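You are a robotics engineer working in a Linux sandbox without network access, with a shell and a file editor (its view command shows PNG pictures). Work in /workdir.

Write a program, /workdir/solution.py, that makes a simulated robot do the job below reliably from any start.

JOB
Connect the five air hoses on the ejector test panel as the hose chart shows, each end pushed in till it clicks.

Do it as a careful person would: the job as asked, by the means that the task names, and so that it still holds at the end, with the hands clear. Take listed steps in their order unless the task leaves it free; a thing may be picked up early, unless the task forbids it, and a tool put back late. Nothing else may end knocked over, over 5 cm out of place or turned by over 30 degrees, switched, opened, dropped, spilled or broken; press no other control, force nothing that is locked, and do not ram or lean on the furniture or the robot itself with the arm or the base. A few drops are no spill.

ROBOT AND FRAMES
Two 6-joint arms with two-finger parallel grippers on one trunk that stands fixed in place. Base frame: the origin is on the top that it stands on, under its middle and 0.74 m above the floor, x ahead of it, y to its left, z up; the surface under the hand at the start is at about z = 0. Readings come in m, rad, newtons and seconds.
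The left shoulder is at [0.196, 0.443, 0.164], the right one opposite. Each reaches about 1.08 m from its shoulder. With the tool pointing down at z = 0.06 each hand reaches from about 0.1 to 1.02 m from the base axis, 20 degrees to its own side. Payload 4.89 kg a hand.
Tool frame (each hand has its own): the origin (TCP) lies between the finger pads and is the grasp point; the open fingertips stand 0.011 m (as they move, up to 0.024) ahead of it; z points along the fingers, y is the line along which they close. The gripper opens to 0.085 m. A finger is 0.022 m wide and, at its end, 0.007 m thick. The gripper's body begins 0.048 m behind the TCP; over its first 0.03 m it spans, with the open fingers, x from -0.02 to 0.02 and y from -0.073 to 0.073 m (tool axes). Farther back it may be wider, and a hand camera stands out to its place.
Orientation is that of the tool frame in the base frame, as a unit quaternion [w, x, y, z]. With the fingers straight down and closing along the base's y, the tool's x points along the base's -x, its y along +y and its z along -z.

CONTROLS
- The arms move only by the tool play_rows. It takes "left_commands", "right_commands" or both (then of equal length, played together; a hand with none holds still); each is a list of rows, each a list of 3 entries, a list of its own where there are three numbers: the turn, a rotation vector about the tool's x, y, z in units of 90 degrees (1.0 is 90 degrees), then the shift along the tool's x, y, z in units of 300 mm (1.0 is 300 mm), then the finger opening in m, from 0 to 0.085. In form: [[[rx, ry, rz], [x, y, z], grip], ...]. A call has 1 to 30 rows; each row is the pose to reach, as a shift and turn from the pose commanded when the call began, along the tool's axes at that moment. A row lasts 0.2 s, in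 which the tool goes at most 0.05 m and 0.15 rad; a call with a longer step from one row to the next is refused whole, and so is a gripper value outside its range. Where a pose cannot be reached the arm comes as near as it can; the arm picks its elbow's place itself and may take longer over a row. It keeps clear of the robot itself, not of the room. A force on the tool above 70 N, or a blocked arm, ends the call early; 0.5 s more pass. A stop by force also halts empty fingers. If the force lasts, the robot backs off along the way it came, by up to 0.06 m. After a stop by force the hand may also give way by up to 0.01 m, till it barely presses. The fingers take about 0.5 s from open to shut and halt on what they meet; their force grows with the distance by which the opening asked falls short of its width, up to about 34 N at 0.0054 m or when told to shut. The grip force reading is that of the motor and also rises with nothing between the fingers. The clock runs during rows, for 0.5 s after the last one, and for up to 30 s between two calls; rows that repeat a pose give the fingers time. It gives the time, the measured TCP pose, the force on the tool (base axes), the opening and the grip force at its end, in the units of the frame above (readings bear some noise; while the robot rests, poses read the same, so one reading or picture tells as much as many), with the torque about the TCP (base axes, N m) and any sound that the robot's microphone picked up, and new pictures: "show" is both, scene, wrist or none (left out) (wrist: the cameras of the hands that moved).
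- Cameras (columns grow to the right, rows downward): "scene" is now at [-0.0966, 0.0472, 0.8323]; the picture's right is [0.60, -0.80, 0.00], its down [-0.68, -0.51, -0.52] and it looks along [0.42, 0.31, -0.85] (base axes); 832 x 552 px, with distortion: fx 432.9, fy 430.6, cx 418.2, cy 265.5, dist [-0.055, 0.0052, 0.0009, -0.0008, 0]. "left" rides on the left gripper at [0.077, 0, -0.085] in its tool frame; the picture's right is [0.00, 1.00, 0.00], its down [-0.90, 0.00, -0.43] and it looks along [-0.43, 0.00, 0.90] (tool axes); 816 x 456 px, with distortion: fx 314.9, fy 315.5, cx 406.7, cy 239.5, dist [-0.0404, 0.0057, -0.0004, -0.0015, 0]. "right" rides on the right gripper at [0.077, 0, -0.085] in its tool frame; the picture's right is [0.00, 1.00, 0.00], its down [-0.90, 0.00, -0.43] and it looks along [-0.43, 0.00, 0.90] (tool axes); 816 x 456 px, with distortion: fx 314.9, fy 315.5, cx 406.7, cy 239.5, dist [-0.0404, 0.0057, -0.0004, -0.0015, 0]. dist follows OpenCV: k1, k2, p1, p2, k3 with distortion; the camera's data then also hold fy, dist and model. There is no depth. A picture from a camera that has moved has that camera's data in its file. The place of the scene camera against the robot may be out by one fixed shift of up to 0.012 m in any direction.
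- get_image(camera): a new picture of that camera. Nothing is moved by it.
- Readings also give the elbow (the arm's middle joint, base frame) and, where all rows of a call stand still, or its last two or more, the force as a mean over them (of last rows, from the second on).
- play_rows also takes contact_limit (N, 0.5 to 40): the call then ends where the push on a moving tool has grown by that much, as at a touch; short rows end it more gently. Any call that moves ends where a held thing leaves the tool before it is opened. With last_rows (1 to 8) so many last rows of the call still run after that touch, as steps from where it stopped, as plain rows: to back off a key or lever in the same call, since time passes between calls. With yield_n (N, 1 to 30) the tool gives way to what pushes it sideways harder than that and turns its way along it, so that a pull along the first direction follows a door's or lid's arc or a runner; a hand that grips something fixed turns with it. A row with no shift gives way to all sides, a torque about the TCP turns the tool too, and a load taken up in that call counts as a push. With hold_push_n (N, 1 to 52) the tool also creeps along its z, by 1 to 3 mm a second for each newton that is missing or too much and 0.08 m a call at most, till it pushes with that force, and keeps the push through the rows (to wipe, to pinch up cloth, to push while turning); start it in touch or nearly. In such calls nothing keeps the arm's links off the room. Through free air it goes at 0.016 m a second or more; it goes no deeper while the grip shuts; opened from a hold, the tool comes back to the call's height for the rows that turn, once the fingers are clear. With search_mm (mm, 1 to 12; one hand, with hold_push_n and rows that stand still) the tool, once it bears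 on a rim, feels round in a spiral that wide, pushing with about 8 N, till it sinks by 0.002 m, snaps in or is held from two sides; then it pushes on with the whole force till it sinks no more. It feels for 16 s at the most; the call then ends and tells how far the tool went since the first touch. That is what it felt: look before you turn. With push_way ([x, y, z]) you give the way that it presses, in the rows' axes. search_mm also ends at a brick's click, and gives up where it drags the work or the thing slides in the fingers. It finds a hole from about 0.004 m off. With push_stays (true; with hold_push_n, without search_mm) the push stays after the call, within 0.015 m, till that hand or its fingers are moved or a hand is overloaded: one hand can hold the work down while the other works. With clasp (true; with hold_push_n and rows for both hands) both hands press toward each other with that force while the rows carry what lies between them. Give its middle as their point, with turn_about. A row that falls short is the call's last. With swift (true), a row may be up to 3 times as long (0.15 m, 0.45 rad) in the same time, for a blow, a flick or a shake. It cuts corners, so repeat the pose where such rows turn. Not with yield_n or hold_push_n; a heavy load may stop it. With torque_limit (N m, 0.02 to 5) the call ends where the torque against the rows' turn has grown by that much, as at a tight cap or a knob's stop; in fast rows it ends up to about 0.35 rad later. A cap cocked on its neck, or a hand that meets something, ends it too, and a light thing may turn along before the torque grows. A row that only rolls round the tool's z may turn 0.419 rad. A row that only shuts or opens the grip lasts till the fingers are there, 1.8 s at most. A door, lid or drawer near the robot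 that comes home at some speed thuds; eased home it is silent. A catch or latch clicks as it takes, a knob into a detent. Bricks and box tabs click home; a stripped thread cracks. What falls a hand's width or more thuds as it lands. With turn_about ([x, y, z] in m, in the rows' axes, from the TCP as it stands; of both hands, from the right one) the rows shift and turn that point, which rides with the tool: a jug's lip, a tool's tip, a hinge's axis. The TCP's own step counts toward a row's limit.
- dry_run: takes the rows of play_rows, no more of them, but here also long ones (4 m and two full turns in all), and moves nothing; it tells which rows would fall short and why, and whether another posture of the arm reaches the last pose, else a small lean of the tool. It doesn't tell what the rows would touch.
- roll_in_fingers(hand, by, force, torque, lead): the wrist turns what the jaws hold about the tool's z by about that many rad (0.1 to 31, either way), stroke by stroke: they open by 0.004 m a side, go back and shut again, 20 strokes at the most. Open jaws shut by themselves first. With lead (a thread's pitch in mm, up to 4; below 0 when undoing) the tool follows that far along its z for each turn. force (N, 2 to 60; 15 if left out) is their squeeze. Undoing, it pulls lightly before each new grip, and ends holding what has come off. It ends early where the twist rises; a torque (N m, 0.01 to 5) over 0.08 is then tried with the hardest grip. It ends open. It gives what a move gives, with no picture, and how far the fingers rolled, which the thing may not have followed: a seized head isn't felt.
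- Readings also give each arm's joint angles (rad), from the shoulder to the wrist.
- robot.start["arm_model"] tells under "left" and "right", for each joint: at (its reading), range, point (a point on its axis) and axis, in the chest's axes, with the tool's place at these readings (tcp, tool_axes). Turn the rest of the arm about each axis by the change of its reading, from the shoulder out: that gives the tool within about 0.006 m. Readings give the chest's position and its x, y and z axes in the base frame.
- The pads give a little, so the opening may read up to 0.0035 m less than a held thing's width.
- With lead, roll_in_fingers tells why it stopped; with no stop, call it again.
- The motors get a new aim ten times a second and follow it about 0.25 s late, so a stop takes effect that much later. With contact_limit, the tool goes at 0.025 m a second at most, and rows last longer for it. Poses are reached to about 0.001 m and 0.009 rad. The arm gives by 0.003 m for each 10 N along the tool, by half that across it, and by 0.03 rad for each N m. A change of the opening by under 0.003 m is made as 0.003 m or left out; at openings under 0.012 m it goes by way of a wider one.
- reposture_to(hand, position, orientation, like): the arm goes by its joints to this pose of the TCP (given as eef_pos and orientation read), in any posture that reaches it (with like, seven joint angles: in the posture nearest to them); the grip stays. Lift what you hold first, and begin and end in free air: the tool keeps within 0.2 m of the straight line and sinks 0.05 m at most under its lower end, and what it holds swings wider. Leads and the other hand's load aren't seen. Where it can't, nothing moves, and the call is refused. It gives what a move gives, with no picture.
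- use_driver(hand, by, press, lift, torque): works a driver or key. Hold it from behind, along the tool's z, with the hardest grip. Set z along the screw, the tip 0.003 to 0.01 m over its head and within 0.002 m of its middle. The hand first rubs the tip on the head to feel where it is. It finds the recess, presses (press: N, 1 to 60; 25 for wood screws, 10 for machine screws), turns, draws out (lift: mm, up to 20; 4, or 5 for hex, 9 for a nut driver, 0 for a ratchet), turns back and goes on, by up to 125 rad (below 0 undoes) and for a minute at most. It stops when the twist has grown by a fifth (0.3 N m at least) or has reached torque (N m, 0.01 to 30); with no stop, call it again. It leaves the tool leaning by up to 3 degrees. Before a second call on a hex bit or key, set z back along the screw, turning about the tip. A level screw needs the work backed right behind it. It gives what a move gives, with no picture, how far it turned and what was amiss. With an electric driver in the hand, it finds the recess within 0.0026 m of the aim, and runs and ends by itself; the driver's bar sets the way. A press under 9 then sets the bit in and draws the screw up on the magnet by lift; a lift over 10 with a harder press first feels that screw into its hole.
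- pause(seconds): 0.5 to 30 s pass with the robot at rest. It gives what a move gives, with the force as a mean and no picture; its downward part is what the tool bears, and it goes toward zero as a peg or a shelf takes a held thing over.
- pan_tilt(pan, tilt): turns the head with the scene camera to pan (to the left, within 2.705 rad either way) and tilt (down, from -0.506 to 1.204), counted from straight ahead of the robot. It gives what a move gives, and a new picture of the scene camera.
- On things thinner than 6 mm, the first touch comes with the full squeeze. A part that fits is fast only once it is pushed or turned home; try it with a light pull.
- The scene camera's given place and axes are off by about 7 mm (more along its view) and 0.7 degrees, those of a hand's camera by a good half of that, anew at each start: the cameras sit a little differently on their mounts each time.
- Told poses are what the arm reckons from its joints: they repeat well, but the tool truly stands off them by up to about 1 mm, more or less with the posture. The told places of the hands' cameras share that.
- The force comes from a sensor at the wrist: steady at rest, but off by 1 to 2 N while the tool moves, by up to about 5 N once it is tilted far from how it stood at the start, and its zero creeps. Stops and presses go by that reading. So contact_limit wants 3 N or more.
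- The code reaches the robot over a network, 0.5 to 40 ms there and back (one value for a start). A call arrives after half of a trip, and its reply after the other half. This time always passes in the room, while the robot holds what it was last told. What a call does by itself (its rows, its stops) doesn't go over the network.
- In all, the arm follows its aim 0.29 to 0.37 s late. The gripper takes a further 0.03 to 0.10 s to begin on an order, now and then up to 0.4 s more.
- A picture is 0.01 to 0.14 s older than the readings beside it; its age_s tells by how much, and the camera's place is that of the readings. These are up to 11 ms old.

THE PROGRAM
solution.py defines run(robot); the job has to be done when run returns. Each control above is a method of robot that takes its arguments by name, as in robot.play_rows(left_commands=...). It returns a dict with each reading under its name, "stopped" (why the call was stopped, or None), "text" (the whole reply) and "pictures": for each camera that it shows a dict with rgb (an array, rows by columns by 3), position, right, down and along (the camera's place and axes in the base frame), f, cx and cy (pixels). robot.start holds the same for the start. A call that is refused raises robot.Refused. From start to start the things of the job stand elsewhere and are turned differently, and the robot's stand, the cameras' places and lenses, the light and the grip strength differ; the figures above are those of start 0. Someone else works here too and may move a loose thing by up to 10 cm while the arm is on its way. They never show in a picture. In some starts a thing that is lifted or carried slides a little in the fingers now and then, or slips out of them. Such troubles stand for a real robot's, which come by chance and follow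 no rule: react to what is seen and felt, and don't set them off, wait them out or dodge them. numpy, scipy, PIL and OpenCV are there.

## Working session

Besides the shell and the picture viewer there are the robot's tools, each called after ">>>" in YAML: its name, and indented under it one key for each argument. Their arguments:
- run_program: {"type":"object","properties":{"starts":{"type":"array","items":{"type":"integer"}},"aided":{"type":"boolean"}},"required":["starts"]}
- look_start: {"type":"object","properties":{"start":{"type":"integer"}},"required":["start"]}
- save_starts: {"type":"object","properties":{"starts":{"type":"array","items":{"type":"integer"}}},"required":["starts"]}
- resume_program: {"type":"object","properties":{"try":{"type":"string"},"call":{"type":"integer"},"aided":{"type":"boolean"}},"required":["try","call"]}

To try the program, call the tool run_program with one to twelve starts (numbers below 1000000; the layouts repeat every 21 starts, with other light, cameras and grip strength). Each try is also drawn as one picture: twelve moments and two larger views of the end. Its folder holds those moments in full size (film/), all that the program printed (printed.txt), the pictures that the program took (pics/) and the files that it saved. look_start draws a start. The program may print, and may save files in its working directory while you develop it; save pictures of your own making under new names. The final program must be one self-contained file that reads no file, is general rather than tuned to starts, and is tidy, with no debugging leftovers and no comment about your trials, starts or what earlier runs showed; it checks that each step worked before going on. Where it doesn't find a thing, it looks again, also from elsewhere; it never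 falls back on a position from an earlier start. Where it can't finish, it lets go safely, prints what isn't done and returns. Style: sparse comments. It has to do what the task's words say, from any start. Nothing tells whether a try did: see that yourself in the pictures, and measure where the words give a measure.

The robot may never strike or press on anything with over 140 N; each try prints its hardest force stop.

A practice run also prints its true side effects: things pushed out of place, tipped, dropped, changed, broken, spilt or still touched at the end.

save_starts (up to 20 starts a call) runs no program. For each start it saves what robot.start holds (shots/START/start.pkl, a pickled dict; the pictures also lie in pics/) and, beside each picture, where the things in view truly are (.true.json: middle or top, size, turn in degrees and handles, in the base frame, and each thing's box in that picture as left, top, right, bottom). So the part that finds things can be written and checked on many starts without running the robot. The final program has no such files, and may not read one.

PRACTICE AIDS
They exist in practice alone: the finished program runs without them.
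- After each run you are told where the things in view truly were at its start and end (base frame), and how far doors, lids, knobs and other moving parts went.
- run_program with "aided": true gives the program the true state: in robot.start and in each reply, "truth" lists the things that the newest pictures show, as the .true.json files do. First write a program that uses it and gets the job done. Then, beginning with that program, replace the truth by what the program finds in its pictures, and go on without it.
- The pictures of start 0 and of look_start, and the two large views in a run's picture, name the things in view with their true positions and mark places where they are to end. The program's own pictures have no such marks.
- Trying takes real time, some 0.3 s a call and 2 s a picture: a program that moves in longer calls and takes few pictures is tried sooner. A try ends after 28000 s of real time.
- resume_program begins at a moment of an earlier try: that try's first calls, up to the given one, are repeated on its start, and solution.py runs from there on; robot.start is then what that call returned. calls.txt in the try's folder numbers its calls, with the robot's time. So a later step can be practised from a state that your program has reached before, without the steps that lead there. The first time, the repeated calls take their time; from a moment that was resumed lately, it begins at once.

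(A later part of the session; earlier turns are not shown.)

```bash
cd /workdir; cat src/c_view.py src/d_find.py
```

```text
# ---------------------------------------------------------------- pictures

class View:
    def __init__(self, picture, mount, pose, opening):
        self.rgb, self.pose, self.opening = picture["rgb"], pose, opening
        self.told = (np.array(picture["position"], float), Rotation.from_matrix(
            np.array([picture["right"], picture["down"], picture["along"]], float).T).as_matrix())
        self.f = picture["f"]
        self.K = np.array([[self.f, 0, picture["cx"]], [0, picture["fy"], picture["cy"]], [0, 0, 1.0]])
        self.dist = np.array(picture["dist"], float)
        self.gray = cv2.GaussianBlur(self.rgb.astype(np.float32).mean(2), (0, 0), 0.6)
        self.masks = {}
        self.remount(mount)

    def remount(self, mount):
        p, R = self.told
        self.eye, self.R = p + R @ mount[:3], R @ rotation(mount[3:6])

    def depth(self, points):
        return (points - self.eye) @ self.R[:, 2]

    def project(self, points):
        c = (points - self.eye) @ self.R
        z = np.maximum(c[..., 2], 1e-3)
        x, y = np.clip(c[..., 0] / z, -2, 2), np.clip(c[..., 1] / z, -2, 2)
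        k1, k2, p1, p2, k3 = self.dist
        r2 = x * x + y * y
        radial = 1 + r2 * (k1 + r2 * (k2 + r2 * k3))
        u = x * radial + 2 * p1 * x * y + p2 * (r2 + 2 * x * x)
        v = y * radial + 2 * p2 * x * y + p1 * (r2 + 2 * y * y)
        return np.stack([self.K[0, 0] * u + self.K[0, 2], self.K[1, 1] * v + self.K[1, 2]], -1)

    def rays(self, pixels):
        flat = cv2.undistortPointsIter(np.asarray(pixels, float).reshape(-1, 1, 2), self.K, self.dist,
                                       None, None, (cv2.TERM_CRITERIA_COUNT, 20, 0)).reshape(-1, 2)
        return unit(np.c_[flat, np.ones(len(flat))] @ self.R.T)

    def hand(self):
        """The pixels that the hand covers."""
        p, R = self.pose
        balls = hand_balls(self.opening)
        shell = (balls[:, None, :3] + (1.15 * balls[:, None, 3:] + 0.001) * directions(40)) @ R.T + p
        covered = np.zeros(self.gray.shape, np.uint8)
        for side, first in ((-1, 12), (1, 19)):
            pad = list(np.flatnonzero(balls[:12, 1] * side > 0))
            for group in (pad, pad[2:] + [first, first + 1], [first + 1, first + 2, first + 3]):
                outline = cv2.convexHull(self.project(shell[group].reshape(-1, 3)).astype(np.int32))
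                cv2.fillConvexPoly(covered, outline, 1)
        return covered > 0

    def balanced(self):
        rgb = cv2.GaussianBlur(self.rgb.astype(np.float32), (0, 0), 0.6)
        lit = rgb[::4, ::4][self.gray[::4, ::4] > 0.8 * np.median(self.gray)] + 1
        return cv2.split(rgb / np.median(lit / lit.mean(1, keepdims=True), 0))

    def stain(self, colour):
        """A picture that is bright where this colour is."""
        r, g, b = self.balanced
        return (r + g) / 2 - b if colour == "yellow" else b - r if colour == "blue" else -self.gray

    def mask(self, colour):
        if colour not in self.masks:
            if colour == "black":
                matt = cv2.morphologyEx(self.gray, cv2.MORPH_OPEN, np.ones((3, 3)))
                around = cv2.morphologyEx(matt, cv2.MORPH_CLOSE, np.ones((55, 55)))
                found = (matt < 0.52 * np.minimum(around, 170)) & ~self.mask("blue") & ~self.mask("yellow")
            else:
                found = self.stain(colour) > (2 * self.gray + 20) * (0.15 if colour == "yellow" else 0.23)
            gloss = np.ones((5, 5) if colour == "black" else (3, 3))
            found = cv2.morphologyEx((found & ~self.hand).astype(np.uint8), cv2.MORPH_CLOSE, gloss)
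            self.masks[colour] = found > 0
        return self.masks[colour]

    def shows(self, colour, points):
        """1 where points have the colour, 0 where they have not, NaN where they are out of sight."""
        u, v = np.moveaxis(np.rint(self.project(points)).astype(int), -1, 0)
        rows, columns = self.gray.shape
        inside = (u >= 0) & (u < columns) & (v >= 0) & (v < rows) & (self.depth(points) > 0.02)
        u, v = u * inside, v * inside
        return np.where(inside & ~self.hand[v, u], self.mask(colour)[v, u], np.nan)


def sample(image, pixels, beyond=np.nan):
    return ndimage.map_coordinates(image, [pixels[..., 1], pixels[..., 0]], order=1, cval=beyond)


def circle(radius, n=16):
    return radius * heading(np.arange(n) * 2 * np.pi / n)


def directions(n):
    z = (2 * np.arange(n) + 1) / n - 1
    return heading(np.arange(n) * 2.39996) * np.sqrt(1 - z * z)[:, None] + UP * z[:, None]


def port_contrast(view, centres):
    """How much each place looks like a dark bore in a bright ring."""
    ring = sample(view.gray, view.project(centres[..., None, :] + circle(0.0055, 8)), 0.0)
    bore = sample(view.gray, view.project(centres[..., None, :] + circle(0.0012, 3)), 255.0)
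    low = np.sort(ring, -1)[..., 1]
    return np.clip((low - bore.mean(-1)) / (low + 20), 0, 0.4) / 0.4


def find_panel(view):
    """The room whose ports match the picture best, or None."""
    xs, ys = np.arange(0.12, 0.56, 0.001), np.arange(0.14, 0.72, 0.001)
    grid = np.stack(np.meshgrid(xs, ys, [0.0], indexing="ij"), -1)[:, :, 0]
    layers = {top: ndimage.gaussian_filter(ndimage.maximum_filter(port_contrast(view, grid + UP * top), 4), 1)
              for top in {p[2] for p in PORTS.values()}}
    best = (0.0, None)
    for yaw in np.arange(-0.3, 0.301, 0.0125):
        total = sum(ndimage.shift(layers[p[2]], -np.round((rotation(UP * yaw) @ p)[:2] / 0.001), order=0)
                    for p in PORTS.values())
        i, j = np.unravel_index(total.argmax(), total.shape)
        if total[i, j] > best[0]:
            best = (total[i, j], Room(grid[i, j], yaw))
    return best[1] if best[0] > 5 else None


def find_bore(view, centre, reach):
    """The pixel of the bore within reach of centre, or None."""
    offsets = np.arange(-reach, reach + 1e-6, 0.0005)
    near = centre + np.stack(np.meshgrid(offsets, offsets, [0.0]), -1).reshape(-1, 3)
    contrast = port_contrast(view, near)
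    if contrast.max() < 0.6:
        return None
    centre = near[contrast > 0.9 * contrast.max()].mean(0)
    radii, spokes = np.arange(0.001, 0.0056, 0.0001), circle(1.0, 24)
    for _ in range(3):
        profile = sample(view.gray, view.project(centre + spokes[:, None] * radii[:, None]))
        if np.isnan(profile).any():
            return None
        dark, bright = profile[:, :4].mean(), profile[:, -8:].mean(1, keepdims=True)
        edge = radii[0] + 0.0001 * np.clip(2.5 - 4 * (profile - dark) / np.maximum(bright - dark, 1), 0, 1).sum(1)
        shift = 2 * (spokes * edge[:, None]).mean(0)
        centre = centre + shift
    return view.project(centre) if np.std(edge - spokes @ shift) < 0.0003 else None


def calibrate(views, room):
    """Fits the camera's mount and the panel's place to the ports in all views."""
    x = np.r_[np.zeros(6), room.origin, room.yaw]
    for reach in (0.009, 0.003):
        seen = [(view, name, find_bore(view, room.port(name), reach)) for view in views for name in PORTS]
        seen = [s for s in seen if s[2] is not None]
        if len(seen) < 20:
            return None

        def misfit(x):
            trial = Room(x[6:9], x[9])
            for view in views:
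                view.remount(x[:6])
            errors = [view.project(trial.port(name)) - pixel for view, name, pixel in seen]
            return np.r_[np.concatenate(errors), x[:3] / 0.02, x[3:6] / 0.03]

        x = least_squares(misfit, x, loss="soft_l1", f_scale=0.4, x_scale=0.001).x
        error, room = np.median(np.abs(misfit(x))), Room(x[6:9], x[9])
    return (x[:6], room) if error < 0.8 else None


def read_chart(view, room):
    """The hoses that the chart draws on its plan of the panel, or None."""
    def on_chart(plan):
        slope = np.array([[np.sin(CHART_LEAN), 0, np.cos(CHART_LEAN)], [0, 1, 0]])
        return view.project(room.place([CHART_FOOT, 0, 0] + plan @ slope))

    ink = np.minimum(cv2.morphologyEx(view.gray, cv2.MORPH_BLACKHAT, np.ones((5, 5))), 20)
    spots = CHART_SCALE * np.array(list(PORTS.values()))[:, :2]
    shifts = np.stack(np.meshgrid(np.arange(0.17, 0.24, 0.001), np.arange(-0.04, 0.04, 0.001)), -1).reshape(-1, 2)
    rings = [sample(ink, on_chart(shifts[:, None, None] + spots[:, None] + circle(r, 16)[:, :2]), 0.0).mean((1, 2))
             for r in (0.0175, 0.021)]
    spots = dict(zip(PORTS, spots + shifts[(rings[0] - rings[1]).argmax()]))
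    tints = {colour: view.stain(colour) / (view.gray + 20) for colour in ("yellow", "blue")}
    tints["black"] = -0.3 * np.log(view.gray + 20) - 0.3 * np.abs(tints["blue"])
    lines = []
    for ports, (colour, tint) in itertools.product(itertools.combinations(PORTS, 2), tints.items()):
        a, b = spots[ports[0]], spots[ports[1]]
        way = unit(b - a)
        points = np.linspace(a + 0.022 * way, b - 0.022 * way, 30)[:, None]
        pixels = on_chart(points + np.outer([-0.009, 0.009, -0.002, 0, 0.002], way[::-1] * [1, -1]))
        values = sample(tint, pixels)[(sample(view.hand.astype(np.float32), pixels) == 0).all(1)]
        if len(values) > 12:
            lines.append((np.percentile(values[:, 2:].max(1) - values[:, :2].max(1), 15), Hose(colour, ports)))
    hoses = []
    for strength, hose in sorted(lines, reverse=True):
        if strength > 0.12 and not any(set(hose.ports) & set(other.ports) for other in hoses):
            hoses.append(hose)
    return hoses if 2 * len(hoses) == len(PORTS) else None


# ---------------------------------------------------------------- finding hoses

MIDDLE = (FRONT + REAR) / 2
PATCH = np.stack(np.meshgrid(*[np.arange(-0.036, 0.0361, 0.0015)] * 2), -1).reshape(-1, 2)
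PATCH = PATCH[norm(PATCH) < 0.036]


def square_to(axis):
    u = across(np.eye(3)[np.abs(axis).argmin()], axis)
    return np.array([u, np.cross(axis, u)])


def blobs(view, colour):
    """Rays to the thick spots of a colour, with the depth that each would have as a sleeve."""
    thickness = cv2.distanceTransform(view.mask(colour).astype(np.uint8), cv2.DIST_L2, 5)
    peaks = np.argwhere((thickness >= ndimage.maximum_filter(thickness, 9)) & (thickness > 3.8) & (thickness < 30))
    taken, found = np.zeros(thickness.shape, bool), []
    for v, u in sorted(peaks, key=lambda at: -thickness[at[0], at[1]]):
        if taken[v, u]:
            continue
        size = thickness[v, u]
        top, left = max(v - int(3.5 * size), 0), max(u - int(3.5 * size), 0)
        window = np.s_[top:v + int(3.5 * size) + 1, left:u + int(3.5 * size) + 1]
        labels = ndimage.label(thickness[window] > 0.72 * size, np.ones((3, 3)))[0]
        core = labels == labels[v - top, u - left]
        taken[window] |= core
        if core.sum() < 3 * size * size:
            row, column = ndimage.center_of_mass(core)
            found.append((view.rays([left + column, top + row])[0], view.f * SLEEVE_R / size))
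    return found


@functools.cache
def stencils():
    """Parts of PATCH (sleeve, hose, around, ahead) for sleeves at 48 turns and 10 slants."""
    turn, slant = np.divmod(np.arange(480), 10)
    way = heading(turn * np.pi / 24)[:, :2]
    along, aside = way @ PATCH.T, (way[:, ::-1] * [1, -1]) @ PATCH.T
    short, steep = np.cos(slant * np.pi / 18)[:, None], np.sin(slant * np.pi / 18)[:, None]

    def rod(start, stop, radius):
        bulge = steep * np.sqrt(np.maximum(radius ** 2 - aside ** 2, 0))
        return ((np.abs(aside) < radius) & (along > (start - MIDDLE) * short - bulge)
                & (along < (stop - MIDDLE) * short + bulge))

    body = rod(REAR - 0.002, FRONT + 0.002, 0.0082)
    return np.array([rod(REAR + 0.002, FRONT - 0.001, 0.0056), rod(FERRULE - 0.012, FERRULE - 0.002, 0.0025),
                     rod(REAR - 0.005, TIP + 0.003, 0.0125) & ~body & ~rod(-0.06, REAR, 0.0055),
                     rod(FRONT, TIP + 0.012, 0.003) & ~body], np.float32)


def likeness(view, colour, middle, trial_axes):
    """For each axis, how much the picture looks like a sleeve there; NaN if it is out of sight."""
    ray = unit(middle - view.eye)
    plane, parts = square_to(ray), stencils()
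    shown = view.shows(colour, middle + PATCH @ plane).astype(np.float32)
    seen = parts @ np.isfinite(shown).astype(np.float32)
    score = np.array([0.8, 0.2, -1.2, -0.2]) @ (parts @ np.nan_to_num(shown) / np.maximum(seen, 3))
    score[seen[0] < 0.6 * parts[0].sum(1)] = np.nan
    turn = np.rint(azimuth(trial_axes @ plane.T) * 24 / np.pi) % 48
    slant = np.rint(np.arcsin(np.minimum(np.abs(trial_axes @ ray), 1)) * 18 / np.pi)
    return score[(10 * turn + slant).astype(int)]


def outline(view, centre, axis):
    """Points of a sleeve (along, across, across) on its outline in the picture, with their normals."""
    ring = circle(1.0, 32)[:, :2]
    body = np.concatenate([np.c_[np.full(32, s), ring * r] for s, r in (
        (FRONT, SLEEVE_R - 0.0006), (FRONT - 0.0006, SLEEVE_R), (CHAMFER, SLEEVE_R), (REAR, 0.0048))])
    frame = np.vstack([axis, square_to(axis)])
    pixels = view.project(centre + body @ frame)
    hull = cv2.convexHull(pixels.astype(np.float32), returnPoints=False)[:, 0]
    edges = np.roll(pixels[hull], -1, 0) - pixels[hull]
    run = np.r_[0, np.cumsum(norm(edges))]
    spots = np.arange(0, run[-1], max(run[-1] / 70, 1.0))
    k = np.searchsorted(run, spots, "right") - 1
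    t = ((spots - run[k]) / norm(edges)[k])[:, None]
    points = body[hull[k]] * (1 - t) + body[np.roll(hull, -1)[k]] * t
    normals = unit(edges[k][:, ::-1] * [1, -1])
    at = view.project(centre + points @ frame)
    normals *= np.sign(dot(normals, at - pixels.mean(0)))[:, None]
    scale = view.f / view.depth(centre)
    tip, front, rear, tail = view.project(centre + np.outer([TIP, FRONT, REAR, FERRULE - 0.01], axis))
    clear = (to_segment(at, tip, front) > 0.0034 * scale) & (to_segment(at, rear, tail) > 0.005 * scale)
    return points[clear] @ frame, normals[clear]


def fit_end(views, end):
    """Fits a sleeve's outline to the pictures; also gives the share of it that each one confirms."""
    centre, axis = end.centre, end.axis
    stains = [view.stain(end.colour) for view in views]
    for reach in (0.003, 0.002, 0.0015, 0.001, 0.001):
        tilts, slopes, errors, weights, owners = square_to(axis), [], [], [], []
        for index, (view, stain) in enumerate(zip(views, stains)):
            points, normals = outline(view, centre, axis)
            seen = ~np.isnan(view.shows(end.colour, centre + points))
            points, normals = points[seen], normals[seen]
            pixels, scale = view.project(centre + points), view.f / view.depth(centre)
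            steps = np.linspace(-1, 1, 31) * max(reach * scale, 2.0)
            probes = pixels[:, None] + normals[:, None] * steps[:, None]
            drop = np.nan_to_num(sample(stain, probes - 0.6 * normals[:, None])
                                 - sample(stain, probes + 0.6 * normals[:, None]))
            peak = drop.max(1, initial=0)
            top = np.maximum(drop - 0.75 * peak[:, None], 0) + 1e-9
            moves = [np.broadcast_to(e, points.shape) for e in np.eye(3)] + [np.cross(t, points) for t in tilts]
            shifts = [dot(view.project(centre + points + 1e-4 * m) - pixels, normals) / 1e-4 for m in moves]
            slopes.append(np.stack(shifts + [np.full(len(points), k == index) for k in range(len(views))], -1))
            errors.append(top @ steps / top.sum(1))
            weights.append(np.clip(peak / 8 - 0.5, 0, 1))
            owners.append(np.full(len(points), index))
        J, e, w, owners = (np.concatenate(v) for v in (slopes, errors, weights, owners))
        # The unknowns: a shift, a tilt, and how far each picture's blur swells the outline.
        prior = np.diag(np.r_[np.full(3, 1e5), np.full(2, 10.0), np.full(len(views), 1.0)])
        x = np.zeros(len(prior))
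        for softness in (3.0, 1.5, 0.8, 0.5, 0.5):
            robust = w / (1 + ((e - J @ x) / softness) ** 2) ** 2
            x = np.linalg.solve((J.T * robust) @ J + prior, (J.T * robust) @ e)
        centre, axis = centre + x[:3], rotation(x[3:5] @ tilts) @ axis
    agrees = (np.abs(e - J @ x) < 0.6) & (w > 0.5) & (np.abs(x[5 + owners]) < 1.3)
    return End(end.colour, centre, axis), [agrees[owners == i].sum() / max((owners == i).sum(), 25)
                                           for i in range(len(views))]


def judge(views, end):
    middle = end.centre + MIDDLE * end.axis
    return np.array([likeness(view, end.colour, middle, end.axis[None])[0] for view in views])


def has_metal(view, end):
    """Whether the ferrule or the stem shows bright beside a black sleeve."""
    def gray(places):
        points = end.centre + np.outer(places, end.axis)[:, None] + circle(0.0015, 5)[:, :2] @ square_to(end.axis)
        return sample(view.gray, view.project(points), 0.0)

    dark = np.median(gray(np.linspace(CHAMFER, FRONT, 9)))
    return max(gray([-0.021, -0.023]).max(), gray([0.012, 0.015]).max()) > 1.5 * dark + 35


def guess_sleeves(views, colour, room):
    """Places, best first, where a thick spot in one view meets the same colour in the others."""
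    guesses, disc = [], PATCH[norm(PATCH) < 0.0065]
    for view in views:
        for ray, depth in blobs(view, colour):
            points = view.eye + np.outer(np.arange(0.65 * depth, 1.7 * depth, 0.002) / (ray @ view.R[:, 2]), ray)
            possible = ((points[:, 2] > 0.001) & (points[:, 2] < 0.25) & (room.to_panel(points, plugs=False) > 0.002)
                        & (room.to_walls(points) > -0.03) & (norm((points - BASE)[:, :2]) > 0.075))
            support = np.zeros(len(points))
            for other in views:
                toward = unit(points[len(points) // 2] - other.eye)
                if toward @ ray < 0.99 and possible.any():
                    support += np.nan_to_num(other.shows(colour, points[:, None] + disc @ square_to(toward))).mean(1)
            smooth = ndimage.gaussian_filter1d(support, 1.5) * possible
            peaks = np.flatnonzero((smooth >= ndimage.maximum_filter1d(smooth, 15)) & (support > 0.65) & possible)
            guesses += [(smooth[k], points[k]) for k in peaks]
    return [place for _, place in sorted(guesses, key=lambda guess: -guess[0])]


def find_ends(views, colour, room):
    """The hose ends that at least two of the views show."""
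    trial_axes, tried, ends = directions(400), [], []
    for middle in guess_sleeves(views, colour, room):
        if any(norm(middle - e.centre) < 0.016 for e in ends) or any(norm(middle - m) < 0.003 for m in tried):
            continue
        tried.append(middle)
        scores = np.array([likeness(view, colour, middle, trial_axes) for view in views])
        best = np.maximum(np.nan_to_num(scores) - 0.25, 0).sum(0).argmax()
        witnesses = [view for view, score in zip(views, scores[:, best]) if score > 0.35]
        if len(witnesses) < 2:
            continue
        end, shares = fit_end(witnesses, End(colour, middle - MIDDLE * trial_axes[best], trial_axes[best]))
        scores = judge(views, end)
        flipped = End(colour, end.centre + 2 * MIDDLE * end.axis, -end.axis)
        if np.nansum(judge(witnesses, flipped)) > np.nansum(judge(witnesses, end)):
            end, shares = fit_end(witnesses, flipped)
            scores = judge(views, end)
        if (sorted(shares)[-2] > 0.65 and (scores > 0.6).sum() >= max(2, (scores < 0.2).sum())
                and all(norm(end.centre - e.centre) > 0.011 for e in ends)
                and room.to_panel(end.centre, plugs=False) > 0.004
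                and (colour != "black" or sum(has_metal(view, end) for view in witnesses) >= 2)):
            ends.append(end)
    return ends


def arch(one, other, n=24):
    """The line that a hose would take between two ends."""
    a, b = one.centre + FERRULE * one.axis, other.centre + FERRULE * other.axis
    t = np.linspace(0, 1, 200)[:, None]
    for pull in np.arange(0.03, 0.2, 0.005):
        curve = ((1 - t) ** 3 * a + 3 * t * (1 - t) ** 2 * (a - pull * one.axis)
                 + 3 * t * t * (1 - t) * (b - pull * other.axis) + t ** 3 * b)
        run = np.r_[0, np.cumsum(norm(np.diff(curve, axis=0)))]
        if run[-1] > HOSE_LENGTH:
            break
    return curve[np.searchsorted(run, np.linspace(0, 0.999 * run[-1], n))]


def trace(views, root, room):
    """Follows a hose from one end; gives its line, its other end and the share that the pictures confirm."""
    masks = [view.mask(root.colour) for view in views]
    fields = [ndimage.gaussian_filter(ndimage.distance_transform_edt(mask) - ndimage.distance_transform_edt(~mask), 0.7)
              for mask in masks]

    def strays(points, radius):
        inside = np.array([np.where(np.isnan(view.shows(root.colour, points)), np.nan,
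                                    sample(field, view.project(points)) * view.depth(points) / view.f)
                           for view, field in zip(views, fields)])
        return np.where(inside > radius + 0.005, np.nan, np.clip(radius - inside, 0, 0.005))

    bends = np.vstack([0 * UP, 0.13 * directions(14), 0.3 * directions(22), 0.55 * directions(22)])
    radii = [HOSE_R] * 24 + [0.004, SLEEVE_R, 0.004]
    lines, ways, costs = (root.centre + FERRULE * root.axis)[None, None], -root.axis[None], np.zeros(1)
    for radius in radii:
        turned = unit(ways[:, None] + bends)
        points = lines[:, -1:] + HOSE_LENGTH / 24 * turned
        stiffness, weight = (60, 1) if radius == HOSE_R else (200, 2)
        total = costs[:, None] + stiffness * (1 - dot(turned, ways[:, None])) + weight * (
            np.nan_to_num(strays(points, radius), nan=0.0024) ** 2 / 0.0022 ** 2).sum(0)
        total += 3 * (np.minimum(points[..., 2], room.to_panel(points, plugs=False)) < 0)
        order = np.argsort(total, axis=None)[:6000]
        cells = np.rint(np.c_[points.reshape(-1, 3)[order] / 0.002, turned.reshape(-1, 3)[order] / 0.25])
        keep = order[np.sort(np.unique(cells, axis=0, return_index=True)[1])[:500]]
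        parent, bend = np.divmod(keep, len(bends))
        lines = np.concatenate([lines[parent], points[parent, bend][:, None]], 1)
        ways, costs = turned[parent, bend], total[parent, bend]
    best = lines[0]
    axis = unit(best[-1] - best[-4])
    confirmed = (strays(best[1:], np.array(radii)) < 0.003).sum(0) >= 2
    fine = np.stack([np.interp(np.linspace(0, 24, 73), np.arange(25), v) for v in best[:25].T], -1)
    return fine, End(root.colour, best[-4] - FERRULE * axis, axis), confirmed.mean()


def lying_hoses(views, room):
    """Points of the table that hoses cover."""
    grid = np.stack(np.meshgrid(np.arange(-0.38, 0.36, 0.002), np.arange(-0.49, 0.4, 0.002), [0.004]), -1)
    points = room.place(grid.reshape(-1, 3))
    points = points[(room.to_panel(points) > 0) & (room.to_walls(points) > 0)]
    covered = np.zeros(len(points), bool)
    for colour in ("yellow", "blue", "black"):
        shown = np.array([view.shows(colour, points) for view in views])
        covered |= (shown == 1).sum(0) >= np.maximum(2, 2 * (shown == 0).sum(0) + 1)
    return points[covered]
```

```bash
cd /workdir; cat dev/hooks.py dev/ed.py dev/lg.sh dev/sum.sh dev/resume.py dev/data.py dev/v.py; cat dev/t32.py
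```

```text
# ---- dev hooks
import pickle, time, traceback
np.set_printoptions(precision=4, suppress=True, linewidth=200)
DEV = {'n': 0, 'truth': [], 'calls': 0, 't': 0.0}
def fmt(x):
    if isinstance(x, (float, np.floating)): return f'{x:.4f}'
    if isinstance(x, (list, tuple)): return '(' + ', '.join(fmt(v) for v in x) + ')'
    return str(x)
def log(*a):
    with open('log.txt', 'a') as f: print(f"[{DEV['calls']} {DEV['t']:.0f}s p{DEV['n']}]", *[fmt(x) for x in a], file=f)
_listen = Arm.listen
def listen(self, reply):
    DEV['calls'] += 1; DEV['t'] = reply['time_s']
    _listen(self, reply)
    with open('force.txt','a') as f: print(DEV['calls'], reply['time_s'], self.grip, self.width, int('left_mean force' in reply), *self.pose[0], *self.pose[1].ravel(), *self.force, *reply['left_moment'], [fr.name for fr in traceback.extract_stack() if fr.name in ('tour','take','follow','push','seat','present','let_go','recover','rise')][-1:] or ['-'], file=f)
    keys = ('time_s', 'left_', 'right_', 'chest', 'head', 'left joints', 'right joints')
    odd = [l for l in reply['text'].split('\n') if l.strip() and not l.startswith(keys)]
    odd = [l for l in odd if not l.startswith('stopped')]
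    if odd or reply['stopped']: log('      !!', str(reply['stopped'])[:45], odd, self.pose[0], 'F', self.force, 'M', np.array(reply['left_moment']))
    if DEV.get('scene') and self.grip == 0 and 'push' not in [f.name for f in traceback.extract_stack()]:
        pic = self.robot.get_image(camera='scene')['pictures']['scene']['rgb']
        cv2.imwrite(f"s_{DEV['calls']:03d}.png", pic[:, :, ::-1])
        pic = self.robot.get_image(camera='left')['pictures']['left']['rgb']
        cv2.imwrite(f"w_{DEV['calls']:03d}.png", pic[:, :, ::-1])
        log('      at', self.pose[0], 'F', self.force, 'M', np.array(reply['left_moment']), 'q', np.degrees(self.joints).round())
Arm.listen = listen
def look(self):
    r = self.robot.get_image(camera='left')
    DEV['n'] += 1; DEV['calls'] += 1
    pic = dict(r['pictures']['left'])
    DEV['truth'] = [t for t in r.get('truth') or [] if t['name'].endswith('hose end')] + DEV['truth'][:0]
    DEV.setdefault('recent', []).append(DEV['truth'])
    small = dict(pic); small['rgb'] = cv2.imencode('.png', pic['rgb'])[1]
    pickle.dump(dict(pic=small, pose=self.pose, width=self.width, truth=r.get('truth'), mount=self.mount, origin=self.room.origin, yaw=self.room.yaw,
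                     limit=self.room.swing_limit, plugged=dict(self.room.plugged), latched=set(DEV["job"].latched), hoses={tuple(k): v for k, v in self.room.hoses.items()}, joints=self.joints, hold=tuple(DEV['job'].hold or ())), open(f"v_{DEV['n']:03d}.pkl", 'wb'))
    return View(pic, self.mount, self.pose, self.width)
Arm.look = look
_init = Job.__init__
def init(self, robot):
    _init(self, robot); DEV['job'] = self
Job.__init__ = init
def truths(colour, n=3):
    return [t for ts in DEV.get('recent', [])[::-1][:n] for t in ts if t['name'].startswith(colour)]
def versus(end):
    ts = [t for t in truths(end.colour) if norm(np.array(t['centre']) - end.centre) < 0.03]
    if not ts: return 'no truth'
    t = ts[0]
    return f"err {np.round(1000 * (end.centre - t['centre']), 1)} yaw {np.degrees(azimuth(end.axis)):.0f}/{t.get('yaw')} tilt {np.degrees(np.arccos(-end.axis[2])):.1f}/{t.get('tilt')}"
def true_flop(job, colour, way):
    c = job.held(colour).centre
    out = []
    for t in truths(colour, 1):
        d = np.array(t['centre']) - c
        if 0.03 < norm(d) < 0.26: out.append(f"true flop {np.degrees(wrap(azimuth(d) - way - np.pi)):.0f} reach {norm(d[:2]):.3f} dz {d[2]:.3f}")
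    return out
class F:
    def __init__(s,n): s.p='/workdir/src/'+n; s.t=open(s.p).read()
    def sub(s,a,b):
        assert s.t.count(a)==1,(s.t.count(a),a)
        s.t=s.t.replace(a,b); return s
    def span(s,a,b,new):
        i=s.t.index(a); j=s.t.index(b,i); s.t=s.t[:i]+new+s.t[j:]; return s
    def __enter__(s): return s
    def __exit__(s,e,*a):
        if e is None: open(s.p,'w').write(s.t)
#!/bin/bash
# lg.sh RUN from to  (call numbers)
awk -v a=${2:-0} -v b=${3:-99999} '{n=substr($1,2)+0; if(n>=a&&n<=b) print}' /workdir/runs/$1/log.txt | grep -vE "${4:-push|   held|sight|found|rise|peck 0.0000 0.0000|refine|fitted}" | sed -e 's/(stopped in row.*)//' -e 's/the force on the tool changed by as much as was asked; the commanded pose now lies on the row.s line, as far along as the tool got/FORCE/' | cut -c1-${5:-210}
#!/bin/bash
# summary of runs
for d in /workdir/runs/$1*; do echo "== $d"; grep -E "SETBACK|DONE|Error|!!|shoulder|wiggle|peck" $d/log.txt | grep -v "None (heard: snap)" | grep -v "peck 0.0000 0.0000" | cut -c1-${2:-200} | head -${3:-30}; done
# usage: resume.py RUN VIEW snippet.py   -> solution.py with the job's state restored
import sys,glob,pickle,base64,subprocess
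run,n,snip=sys.argv[1:4]
d=pickle.load(open(glob.glob(f'/workdir/runs/{run}*/v_{int(n):03d}.pkl')[0],'rb'))
st={k:d.get(k) for k in ('mount','origin','yaw','plugged','hoses','hold','limit','latched')}
subprocess.run(['/workdir/dev/build.sh'])
open('/workdir/solution.py','a').write(f'''
import base64
STATE = pickle.loads(base64.b64decode("{base64.b64encode(pickle.dumps(st)).decode()}"))
def run(robot):
    job = Job(robot); arm = job.arm
    arm.room = room = Room(STATE['origin'], STATE['yaw']); arm.mount = STATE['mount']
    job.hoses = [Hose('yellow', ('1B', 'LEFT BACK')), Hose('yellow', ('2B', 'RIGHT BACK')), Hose('blue', ('1A', 'LEFT OUT')), Hose('blue', ('2A', 'RIGHT OUT')), Hose('black', ('P', 'AIR'))]
    room.plugged = STATE['plugged']; job.latched = STATE['latched'] or set(room.plugged)
    room.hoses = {{next(h for h in job.hoses if k == tuple(h) or k in h.ports): v for k, v in STATE['hoses'].items()}}
    if STATE['limit'] is not None: room.swing_limit = STATE['limit']
    if STATE['hold']: job.hold = Hold(*STATE['hold'])
    arm.grip = 0 if arm.width < 0.015 else LOOSE
'''+''.join('    '+l for l in open(snip)))
import pickle, glob, re, numpy as np, sys, os
sys.path.insert(0,'/workdir')
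def lib(pattern='src/[a-z]_*.py'):
    g={}
    for f in sorted(glob.glob('/workdir/'+pattern)):
        exec(compile(open(f).read(),f,'exec'),g)
    return g
def survey(g,k,names=('top','c0','c1','c2','c3','r','chart','l')):
    d=glob.glob(f'/workdir/runs/01[012]_start{k}')[0]
    txt=open(d+'/printed.txt').read()
    nums=[float(x) for x in re.findall(r'-?\d+\.?\d*(?:e[-+]\d+)?',[l for l in txt.split('\n') if l.startswith('RESULT')][0])]
    mount=np.array(nums[:6]); room=g['Room'](nums[6:9],nums[9])
    views={}; truth={}
    for n in names:
        pic,pose,w,t=pickle.load(open(f'{d}/v_{n}.pkl','rb'))
        views[n]=g['View'](pic,mount,pose,w)
        for e in t or []:
            if e['name'].endswith('hose end'): truth[tuple(np.round(e['centre'],2))]=e
    return views,room,list(truth.values())
import cv2
def load(g,run,n):
    d=pickle.load(open(glob.glob(f'/workdir/runs/{run}*/v_{n:03d}.pkl')[0],'rb'))
    pic=d['pic']; pic['rgb']=cv2.imdecode(pic['rgb'],1)
    v=g['View'](pic,d['mount'],d['pose'],d['width'])
    room=g['Room'](d['origin'],d['yaw']); room.plugged=d['plugged']; room.hoses=d['hoses']
    v.truth=[t for t in d['truth'] or [] if t['name'].endswith('hose end')]; v.room=room; v.hold=d['hold']; v.joints=d['joints']
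    return v
def sheet(ims,name='m1.png',cols=2,scale=1):
    ims=[cv2.resize(i,None,fx=scale,fy=scale,interpolation=cv2.INTER_AREA if scale<1 else cv2.INTER_CUBIC) for i in ims]
    while len(ims)%cols: ims.append(ims[0]*0)
    cv2.imwrite('/workdir/dev/'+name,np.vstack([np.hstack(ims[i:i+cols]) for i in range(0,len(ims),cols)])[:,:,::-1])
from data import *
g=lib('src/[a-e]_*.py')
run=sys.argv[1]; ims=[]
for n in sys.argv[2:]:
    v=load(g,run,int(n)); im=v.rgb.copy(); cv2.putText(im,n,(5,20),0,0.7,(255,0,255),2); ims.append(im)
sheet(ims,cols=2 if len(ims)<7 else 3,scale=1 if len(ims)<7 else 0.7)
import numpy as np,sys,glob
from data import *
G=lib('src/a_*.py')
np.set_printoptions(precision=2,suppress=True,linewidth=190)
for d in sys.argv[1:]:
    rows=[l.split() for l in open(f'/workdir/runs/{d}/force.txt')]
    tag=np.array([r[-1] for r in rows]); a=np.array([[float(x) for x in r[:-1]] for r in rows])
    ok=(np.char.find(tag,'tour')>=0)&(a[:,4]==1)
    q=G['inverse'](a[:,5:8],a[:,8:17].reshape(-1,3,3)); ok&=np.isfinite(q).all(1); q=q[ok]
    t=a[ok,1]; R=a[ok,8:17].reshape(-1,3,3); F=a[ok,17:20]; M=a[ok,20:23]; n=len(t)
    print(d,ok.sum(),'raw rms',np.sqrt((F**2).mean(0)))
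    I=np.broadcast_to(np.eye(3),(n,3,3)); g=R[:,2,:]
    def k(A,f): return np.einsum('nij,nk->nijk',A,f.reshape(n,-1)).reshape(n,3,-1)
    for name,X in (('R b + c',[R,I]),('R q6',[R,I,k(R,q[:,5])]),('R q',[R,I,k(R,q)]),('I q',[R,I,k(I,q)]),('I R',[I,k(I,R)]),('R R',[I,R,k(R,R)]),('I p',[R,I,k(I,a[ok,5:8])])):
        X=np.concatenate(X,2).reshape(3*n,-1)
        c=np.linalg.lstsq(X,F.ravel(),rcond=1e-6)[0]; r=(F.ravel()-X@c).reshape(n,3); print('  ',name,np.sqrt((r**2).mean(0)),np.abs(r).max().round(2),c[:30] if np.sqrt((r**2).mean())<0.25 else ''); 
```

```bash
cd /workdir; ls runs | tail -30; grep -l "rock" runs/*/log.txt; for r in $(grep -l "rock" runs/*/log.txt); do echo == $r; grep -B22 -A6 -m1 "rock -0.08" $r | grep -E "push|rock|seat|held|sight" | cut -c1-170; done | tail -120
```

```text
026_start20
027_start15
028_start15
029_start13
029_start14
029_start16
029_start17
029_start18
029_start19
030_start19
031_start105
031_start106
031_start107
031_start108
031_start109
031_start110
031_start120
031_start125
032_start125
033_start125
034_start125
035_start125
036_start125
037_start111
037_start112
037_start113
038_start113
039_start113
040_start113
041_start113
runs/021_start15/log.txt
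runs/021_start7/log.txt
runs/026_start11/log.txt
runs/029_start19/log.txt
runs/031_start105/log.txt
runs/037_start113/log.txt
[384 714s p102]    sight -0.7972 0.1221 0.2156 0.2052
[384 714s p102]   seat LEFT OUT way -90.0000 mouth-port [-0.0121 -0.1087  0.0259]
[387 718s p102]      push [-0.121   0.1989  1.1293] [ 0.22 -0.04  0.24] set()
[388 719s p102]      push [0.079  0.0989 0.0293] [0.08 0.13 0.33] set()
[389 721s p102]      push [-0.121   0.1989 -0.9707] [-0.03  0.24  0.04] set()
[390 722s p102]      push [-0.121   0.5989 -1.3707] [1.4  1.69 4.21] set()
[391 723s p102]      push [ 0.179   0.6989 -1.8707] [-0.13  0.13  5.29] set()
[392 725s p102]      push [ 0.379   0.8989 -2.2707] [-1.05 -0.37  7.59] set()
[393 726s p102]      push [ 0.179   0.7989 -2.4707] [ 0.27  0.35 10.87] set()
[394 727s p102]      push [ 0.379   0.4989 -3.0707] [-2.05 -0.9  13.92] set()
[395 729s p102]      push [ 0.179   0.3989 -3.1707] [-0.21  0.16 13.86] set()
[396 730s p102]      push [ 0.179   0.2989 -3.4707] [-0.4  -0.07 16.15] set()
[397 731s p102]      push [ 0.279   0.0989 -3.8707] [-1.06 -0.39 18.75] set()
[398 733s p102]      push [ 0.279   0.0989 -3.9707] [-1.29 -0.3  19.58] set()
[399 734s p102]      push [ 0.279   0.0989 -4.1707] [-1.95 -0.66 22.  ] set()
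[400 735s p102]      push [ 0.179   0.2989 -4.5707] [-2.56 -0.97 24.77] set()
[401 737s p102]      push [-0.021   0.0989 -4.9707] [-0.72  0.39 27.02] set()
[402 738s p102]      push [-0.121   0.2989 -5.0707] [ 0.58 -1.76 27.82] set()
[403 739s p102]      push [-0.121   0.2989 -5.4707] [-0.67  0.94 31.08] set()
[404 741s p102]      rock -0.0800 [-2.02 -0.8  17.58] {'snap'}
== runs/026_start11/log.txt
[63 136s p19]      push [ 0.3043 -0.2903  1.6981] [-0.09  0.26 -0.28] set()
[64 137s p19]      push [0.5043 0.1097 0.5981] [-0.29  0.77 -0.19] set()
[65 138s p19]      push [ 0.0043  0.6097 -0.8019] [-0.53  0.55  1.17] set()
[66 140s p19]      push [ 0.0043  0.5097 -0.9019] [-1.17  0.39  3.89] set()
[67 141s p19]      push [ 0.1043  0.4097 -1.0019] [-2.21  0.14  7.26] set()
[68 142s p19]      push [ 0.0043  0.4097 -1.1019] [-2.05 -1.85 13.38] set()
[73 148s p19]      push [-0.0957 -0.3903  1.3981] [-0.11  0.45 -0.27] set()
[74 150s p19]      push [ 0.1043 -0.2903 -0.6019] [-0.01  0.33 -0.36] set()
[75 151s p19]      push [ 0.1043 -0.8903 -0.6019] [-0.53 -1.95  2.07] set()
[76 152s p19]      push [ 0.1043 -1.0903 -2.1019] [-0.93 -0.7   2.71] set()
[77 154s p19]      push [ 0.0043 -0.9903 -2.6019] [ 0.25 -1.97  4.27] set()
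[78 155s p19]      push [ 0.1043 -0.9903 -3.6019] [-2.15 -0.81  7.65] set()
[79 156s p19]      push [-0.1957 -1.0903 -3.7019] [0.74 0.46 9.3 ] set()
[80 157s p19]      push [ 0.0043 -1.0903 -3.8019] [-1.39 -1.91 13.01] set()
[81 159s p19]      push [-0.0957 -1.2903 -4.0019] [-0.7   0.06 15.81] set()
[82 160s p19]      push [-0.0957 -1.5903 -4.6019] [-0.95  0.53 17.99] set()
[83 161s p19]      push [-0.0957 -1.5903 -4.7019] [-1.36  0.45 19.44] set()
[84 163s p19]      push [-0.0957 -1.5903 -5.0019] [-2.25  0.38 22.44] set()
[85 164s p19]      push [ 0.0043 -1.3903 -5.4019] [-3.13  0.45 25.83] set()
[86 165s p19]      push [-0.0957 -1.3903 -5.7019] [-1.98 -1.05 28.61] set()
[87 167s p19]      rock -0.0800 [ 0.56  0.21 29.58] set()
[88 168s p19]      rock 0.0800 [ 1.51 -6.4  22.69] set()
[89 171s p19]      rock -0.1600 [ 2.92  1.48 25.23] set()
[90 174s p19]      rock 0.1600 [ 6.37 -5.56  9.16] {'snap'}
== runs/029_start19/log.txt
[551 1004s p148]      push [-0.4167  0.9484 -0.3679] [ 0.08  0.23 11.98] set()
[556 1010s p148]      push [-0.0347 -0.1851  0.8321] [-0.63 -0.24  0.4 ] set()
[557 1011s p148]      push [-0.0347 -0.2851 -0.1679] [-0.28 -0.36  0.4 ] set()
[558 1012s p148]      push [-0.0347 -0.2851 -1.3679] [-0.31 -0.68  1.2 ] set()
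[559 1013s p148]      push [ 0.0653 -0.3851 -1.6679] [-0.61 -1.3   3.91] set()
[560 1015s p148]      push [ 0.2653 -0.7851 -2.4679] [ 0.98 -2.11  6.34] set()
[561 1016s p148]      push [ 0.5653 -0.7851 -3.6679] [-0.2  -1.1   9.01] set()
[562 1017s p148]      push [ 0.5653 -0.7851 -3.7679] [-0.17 -1.18  9.11] set()
[563 1018s p148]      push [ 0.2653 -0.5851 -4.3679] [-0.85 -1.09 12.89] set()
[564 1019s p148]      push [ 0.0653 -0.5851 -4.7679] [ 0.53  0.33 16.21] set()
[565 1021s p148]      push [ 0.4653 -0.2851 -4.9679] [-0.74 -1.36 17.09] set()
[566 1022s p148]      push [ 0.2653 -0.2851 -5.3679] [ 0.7 -0.3 20.5] set()
[567 1023s p148]      push [ 0.4653 -1.2851 -6.0679] [-1.4  -0.32 24.02] set()
[568 1024s p148]      push [ 0.2653 -1.2851 -6.2679] [-0.2  -1.28 25.3 ] set()
[569 1025s p148]      push [ 0.3653 -0.7851 -6.9679] [-1.86 -2.94 27.01] set()
[570 1027s p148]      push [ 0.1653 -1.1851 -8.1679] [ 0.42 -0.91 27.29] set()
[571 1028s p148]      push [ 0.2653 -1.5851 -8.9679] [-1.29  0.82 26.53] set()
[572 1029s p148]      push [ 0.1653 -1.6851 -9.9679] [ 0.83 -0.54 26.83] set()
[573 1030s p148]      push [ -0.2347  -1.3851 -11.0679] [ 0.99 -0.83 26.37] set()
[574 1031s p148]      push [  0.1653  -1.4851 -12.3679] [-1.02  0.55 26.52] set()
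[575 1033s p148]      rock -0.0800 [-2.31 -1.74 13.69] {'snap'}
== runs/031_start105/log.txt
[54 118s p19]      push [0.8656 0.6006 1.6431] [0.06 0.03 0.1 ] set()
[55 120s p19]      push [0.6656 0.4006 0.5431] [0.09 0.25 0.15] set()
[56 121s p19]      push [ 0.4656  0.4006 -0.5569] [0.1  0.24 0.27] set()
[57 122s p19]      push [ 0.4656  0.5006 -0.7569] [-0.66  0.42  3.66] set()
[58 124s p19]      push [ 0.3656  0.9006 -1.1569] [-2.05  1.04  7.15] set()
[59 125s p19]      push [ 0.0656  1.0006 -1.5569] [-1.25  2.69  9.96] set()
[60 126s p19]      push [-0.4344  1.4006 -3.0569] [-4.58  1.47 10.89] set()
[61 127s p19]      push [-0.6344  1.2006 -3.8569] [-1.61  1.77 12.19] set()
[62 129s p19]      push [-0.4344  1.3006 -4.0569] [-3.43 -0.16 14.5 ] set()
[63 130s p19]      push [-0.8344  1.4006 -4.2569] [-0.9  -0.1  16.85] set()
[64 131s p19]      push [-1.0344  1.7006 -4.7569] [-1.21  0.09 19.38] set()
[65 132s p19]      push [-1.0344  1.7006 -4.7569] [-1.24  0.16 19.79] set()
[66 134s p19]      push [-0.9344  1.8006 -5.1569] [-3.17  1.66 23.43] set()
[67 135s p19]      push [-1.4344  2.0006 -5.9569] [-1.44  1.78 24.17] set()
[68 136s p19]      push [-1.6344  2.3006 -6.7569] [-0.85  1.19 24.35] set()
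[69 138s p19]      push [-1.4344  2.5006 -7.4569] [-0.66  0.94 24.38] set()
[70 139s p19]      push [-1.5344  2.3006 -8.9569] [-0.34  0.95 24.43] set()
[71 140s p19]      push [-1.5344  2.3006 -9.5569] [-0.45  1.07 24.53] set()
[72 142s p19]      push [ -1.6344   2.4006 -10.3569] [-0.57  1.13 24.55] set()
[73 143s p19]      push [ -1.7344   2.8006 -11.5569] [ 0.98 -0.93 24.52] set()
[74 144s p19]      push [ -1.6344   2.7006 -11.6569] [-1.4   0.98 26.61] set()
[75 145s p19]      push [ -1.6344   2.7006 -11.6569] [-2.48  0.75 30.15] set()
[76 147s p19]      rock -0.0800 [-2.8   3.91 34.15] set()
[77 150s p19]      rock 0.1600 [ 1.23 -6.47 21.88] set()
[78 152s p19]      rock 0.0000 [-2.4   3.72 28.88] set()
== runs/037_start113/log.txt
[500 959s p133]   seat AIR way 110.0000 mouth-port [-0.1157  0.8849 -0.618 ]
[503 963s p133]      push [0.4577 0.295  1.1505] [-0.4  -0.23  0.79] set()
[504 964s p133]      push [-0.4423 -0.305  -0.2495] [-0.59 -0.12  0.73] set()
[505 965s p133]      push [-0.6423 -0.205  -0.9495] [-0.49 -0.17  1.15] set()
[506 967s p133]      push [-0.0423 -0.405  -1.6495] [-0.04 -0.64  3.34] set()
[507 968s p133]      push [ 0.7577 -0.605  -2.1495] [ 1.69 -2.19  5.18] set()
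[508 969s p133]      push [ 0.6577 -0.505  -2.8495] [ 1.43 -0.77  7.22] set()
[509 970s p133]      push [ 0.6577 -0.505  -3.9495] [ 1.35 -0.93  9.16] set()
[510 972s p133]      push [ 0.6577 -0.505  -3.9495] [ 1.35 -0.97  9.04] set()
[511 973s p133]      push [ 0.8577 -0.405  -4.4495] [-1.49  0.4  12.38] set()
[512 974s p133]      push [ 1.0577 -0.305  -4.7495] [-1.79 -0.2  15.28] set()
[513 975s p133]      push [ 0.8577 -0.405  -5.6495] [-0.03 -2.33 18.43] set()
[514 977s p133]      push [ 0.9577 -0.405  -5.7495] [-1.99 -1.07 20.17] set()
[515 978s p133]      push [ 0.9577 -0.705  -5.9495] [-0.01 -0.43 22.74] set()
[516 979s p133]      push [ 0.6577 -0.705  -6.6495] [ 1.82 -2.32 25.18] set()
[517 980s p133]      push [ 1.1577 -0.805  -7.3495] [-1.56 -2.38 25.53] set()
[518 982s p133]      push [ 0.8577 -0.805  -7.8495] [-0.49 -1.05 25.8 ] set()
[519 983s p133]      push [ 0.9577 -0.805  -9.2495] [-0.31 -0.87 26.02] set()
[520 984s p133]      push [  0.9577  -1.105  -10.4495] [-0.2  -0.68 26.16] set()
[521 986s p133]      push [  1.1577  -0.805  -10.9495] [ 0.04 -0.47 26.11] set()
[522 987s p133]      push [  1.0577  -1.205  -12.4495] [ 0.36 -0.04 26.67] set()
[523 988s p133]      rock -0.0800 [ 3.72  0.61 28.69] set()
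[524 990s p133]      rock 0.0800 [ 0.31  7.33 20.71] set()
[525 993s p133]      rock -0.1600 [ 5.23 -0.72 28.96] set()
[526 996s p133]      rock 0.1600 [-3.11 12.32 16.28] set()
[527 998s p133]      rock 0.0000 [ 0.63  5.18 19.37] set()
```

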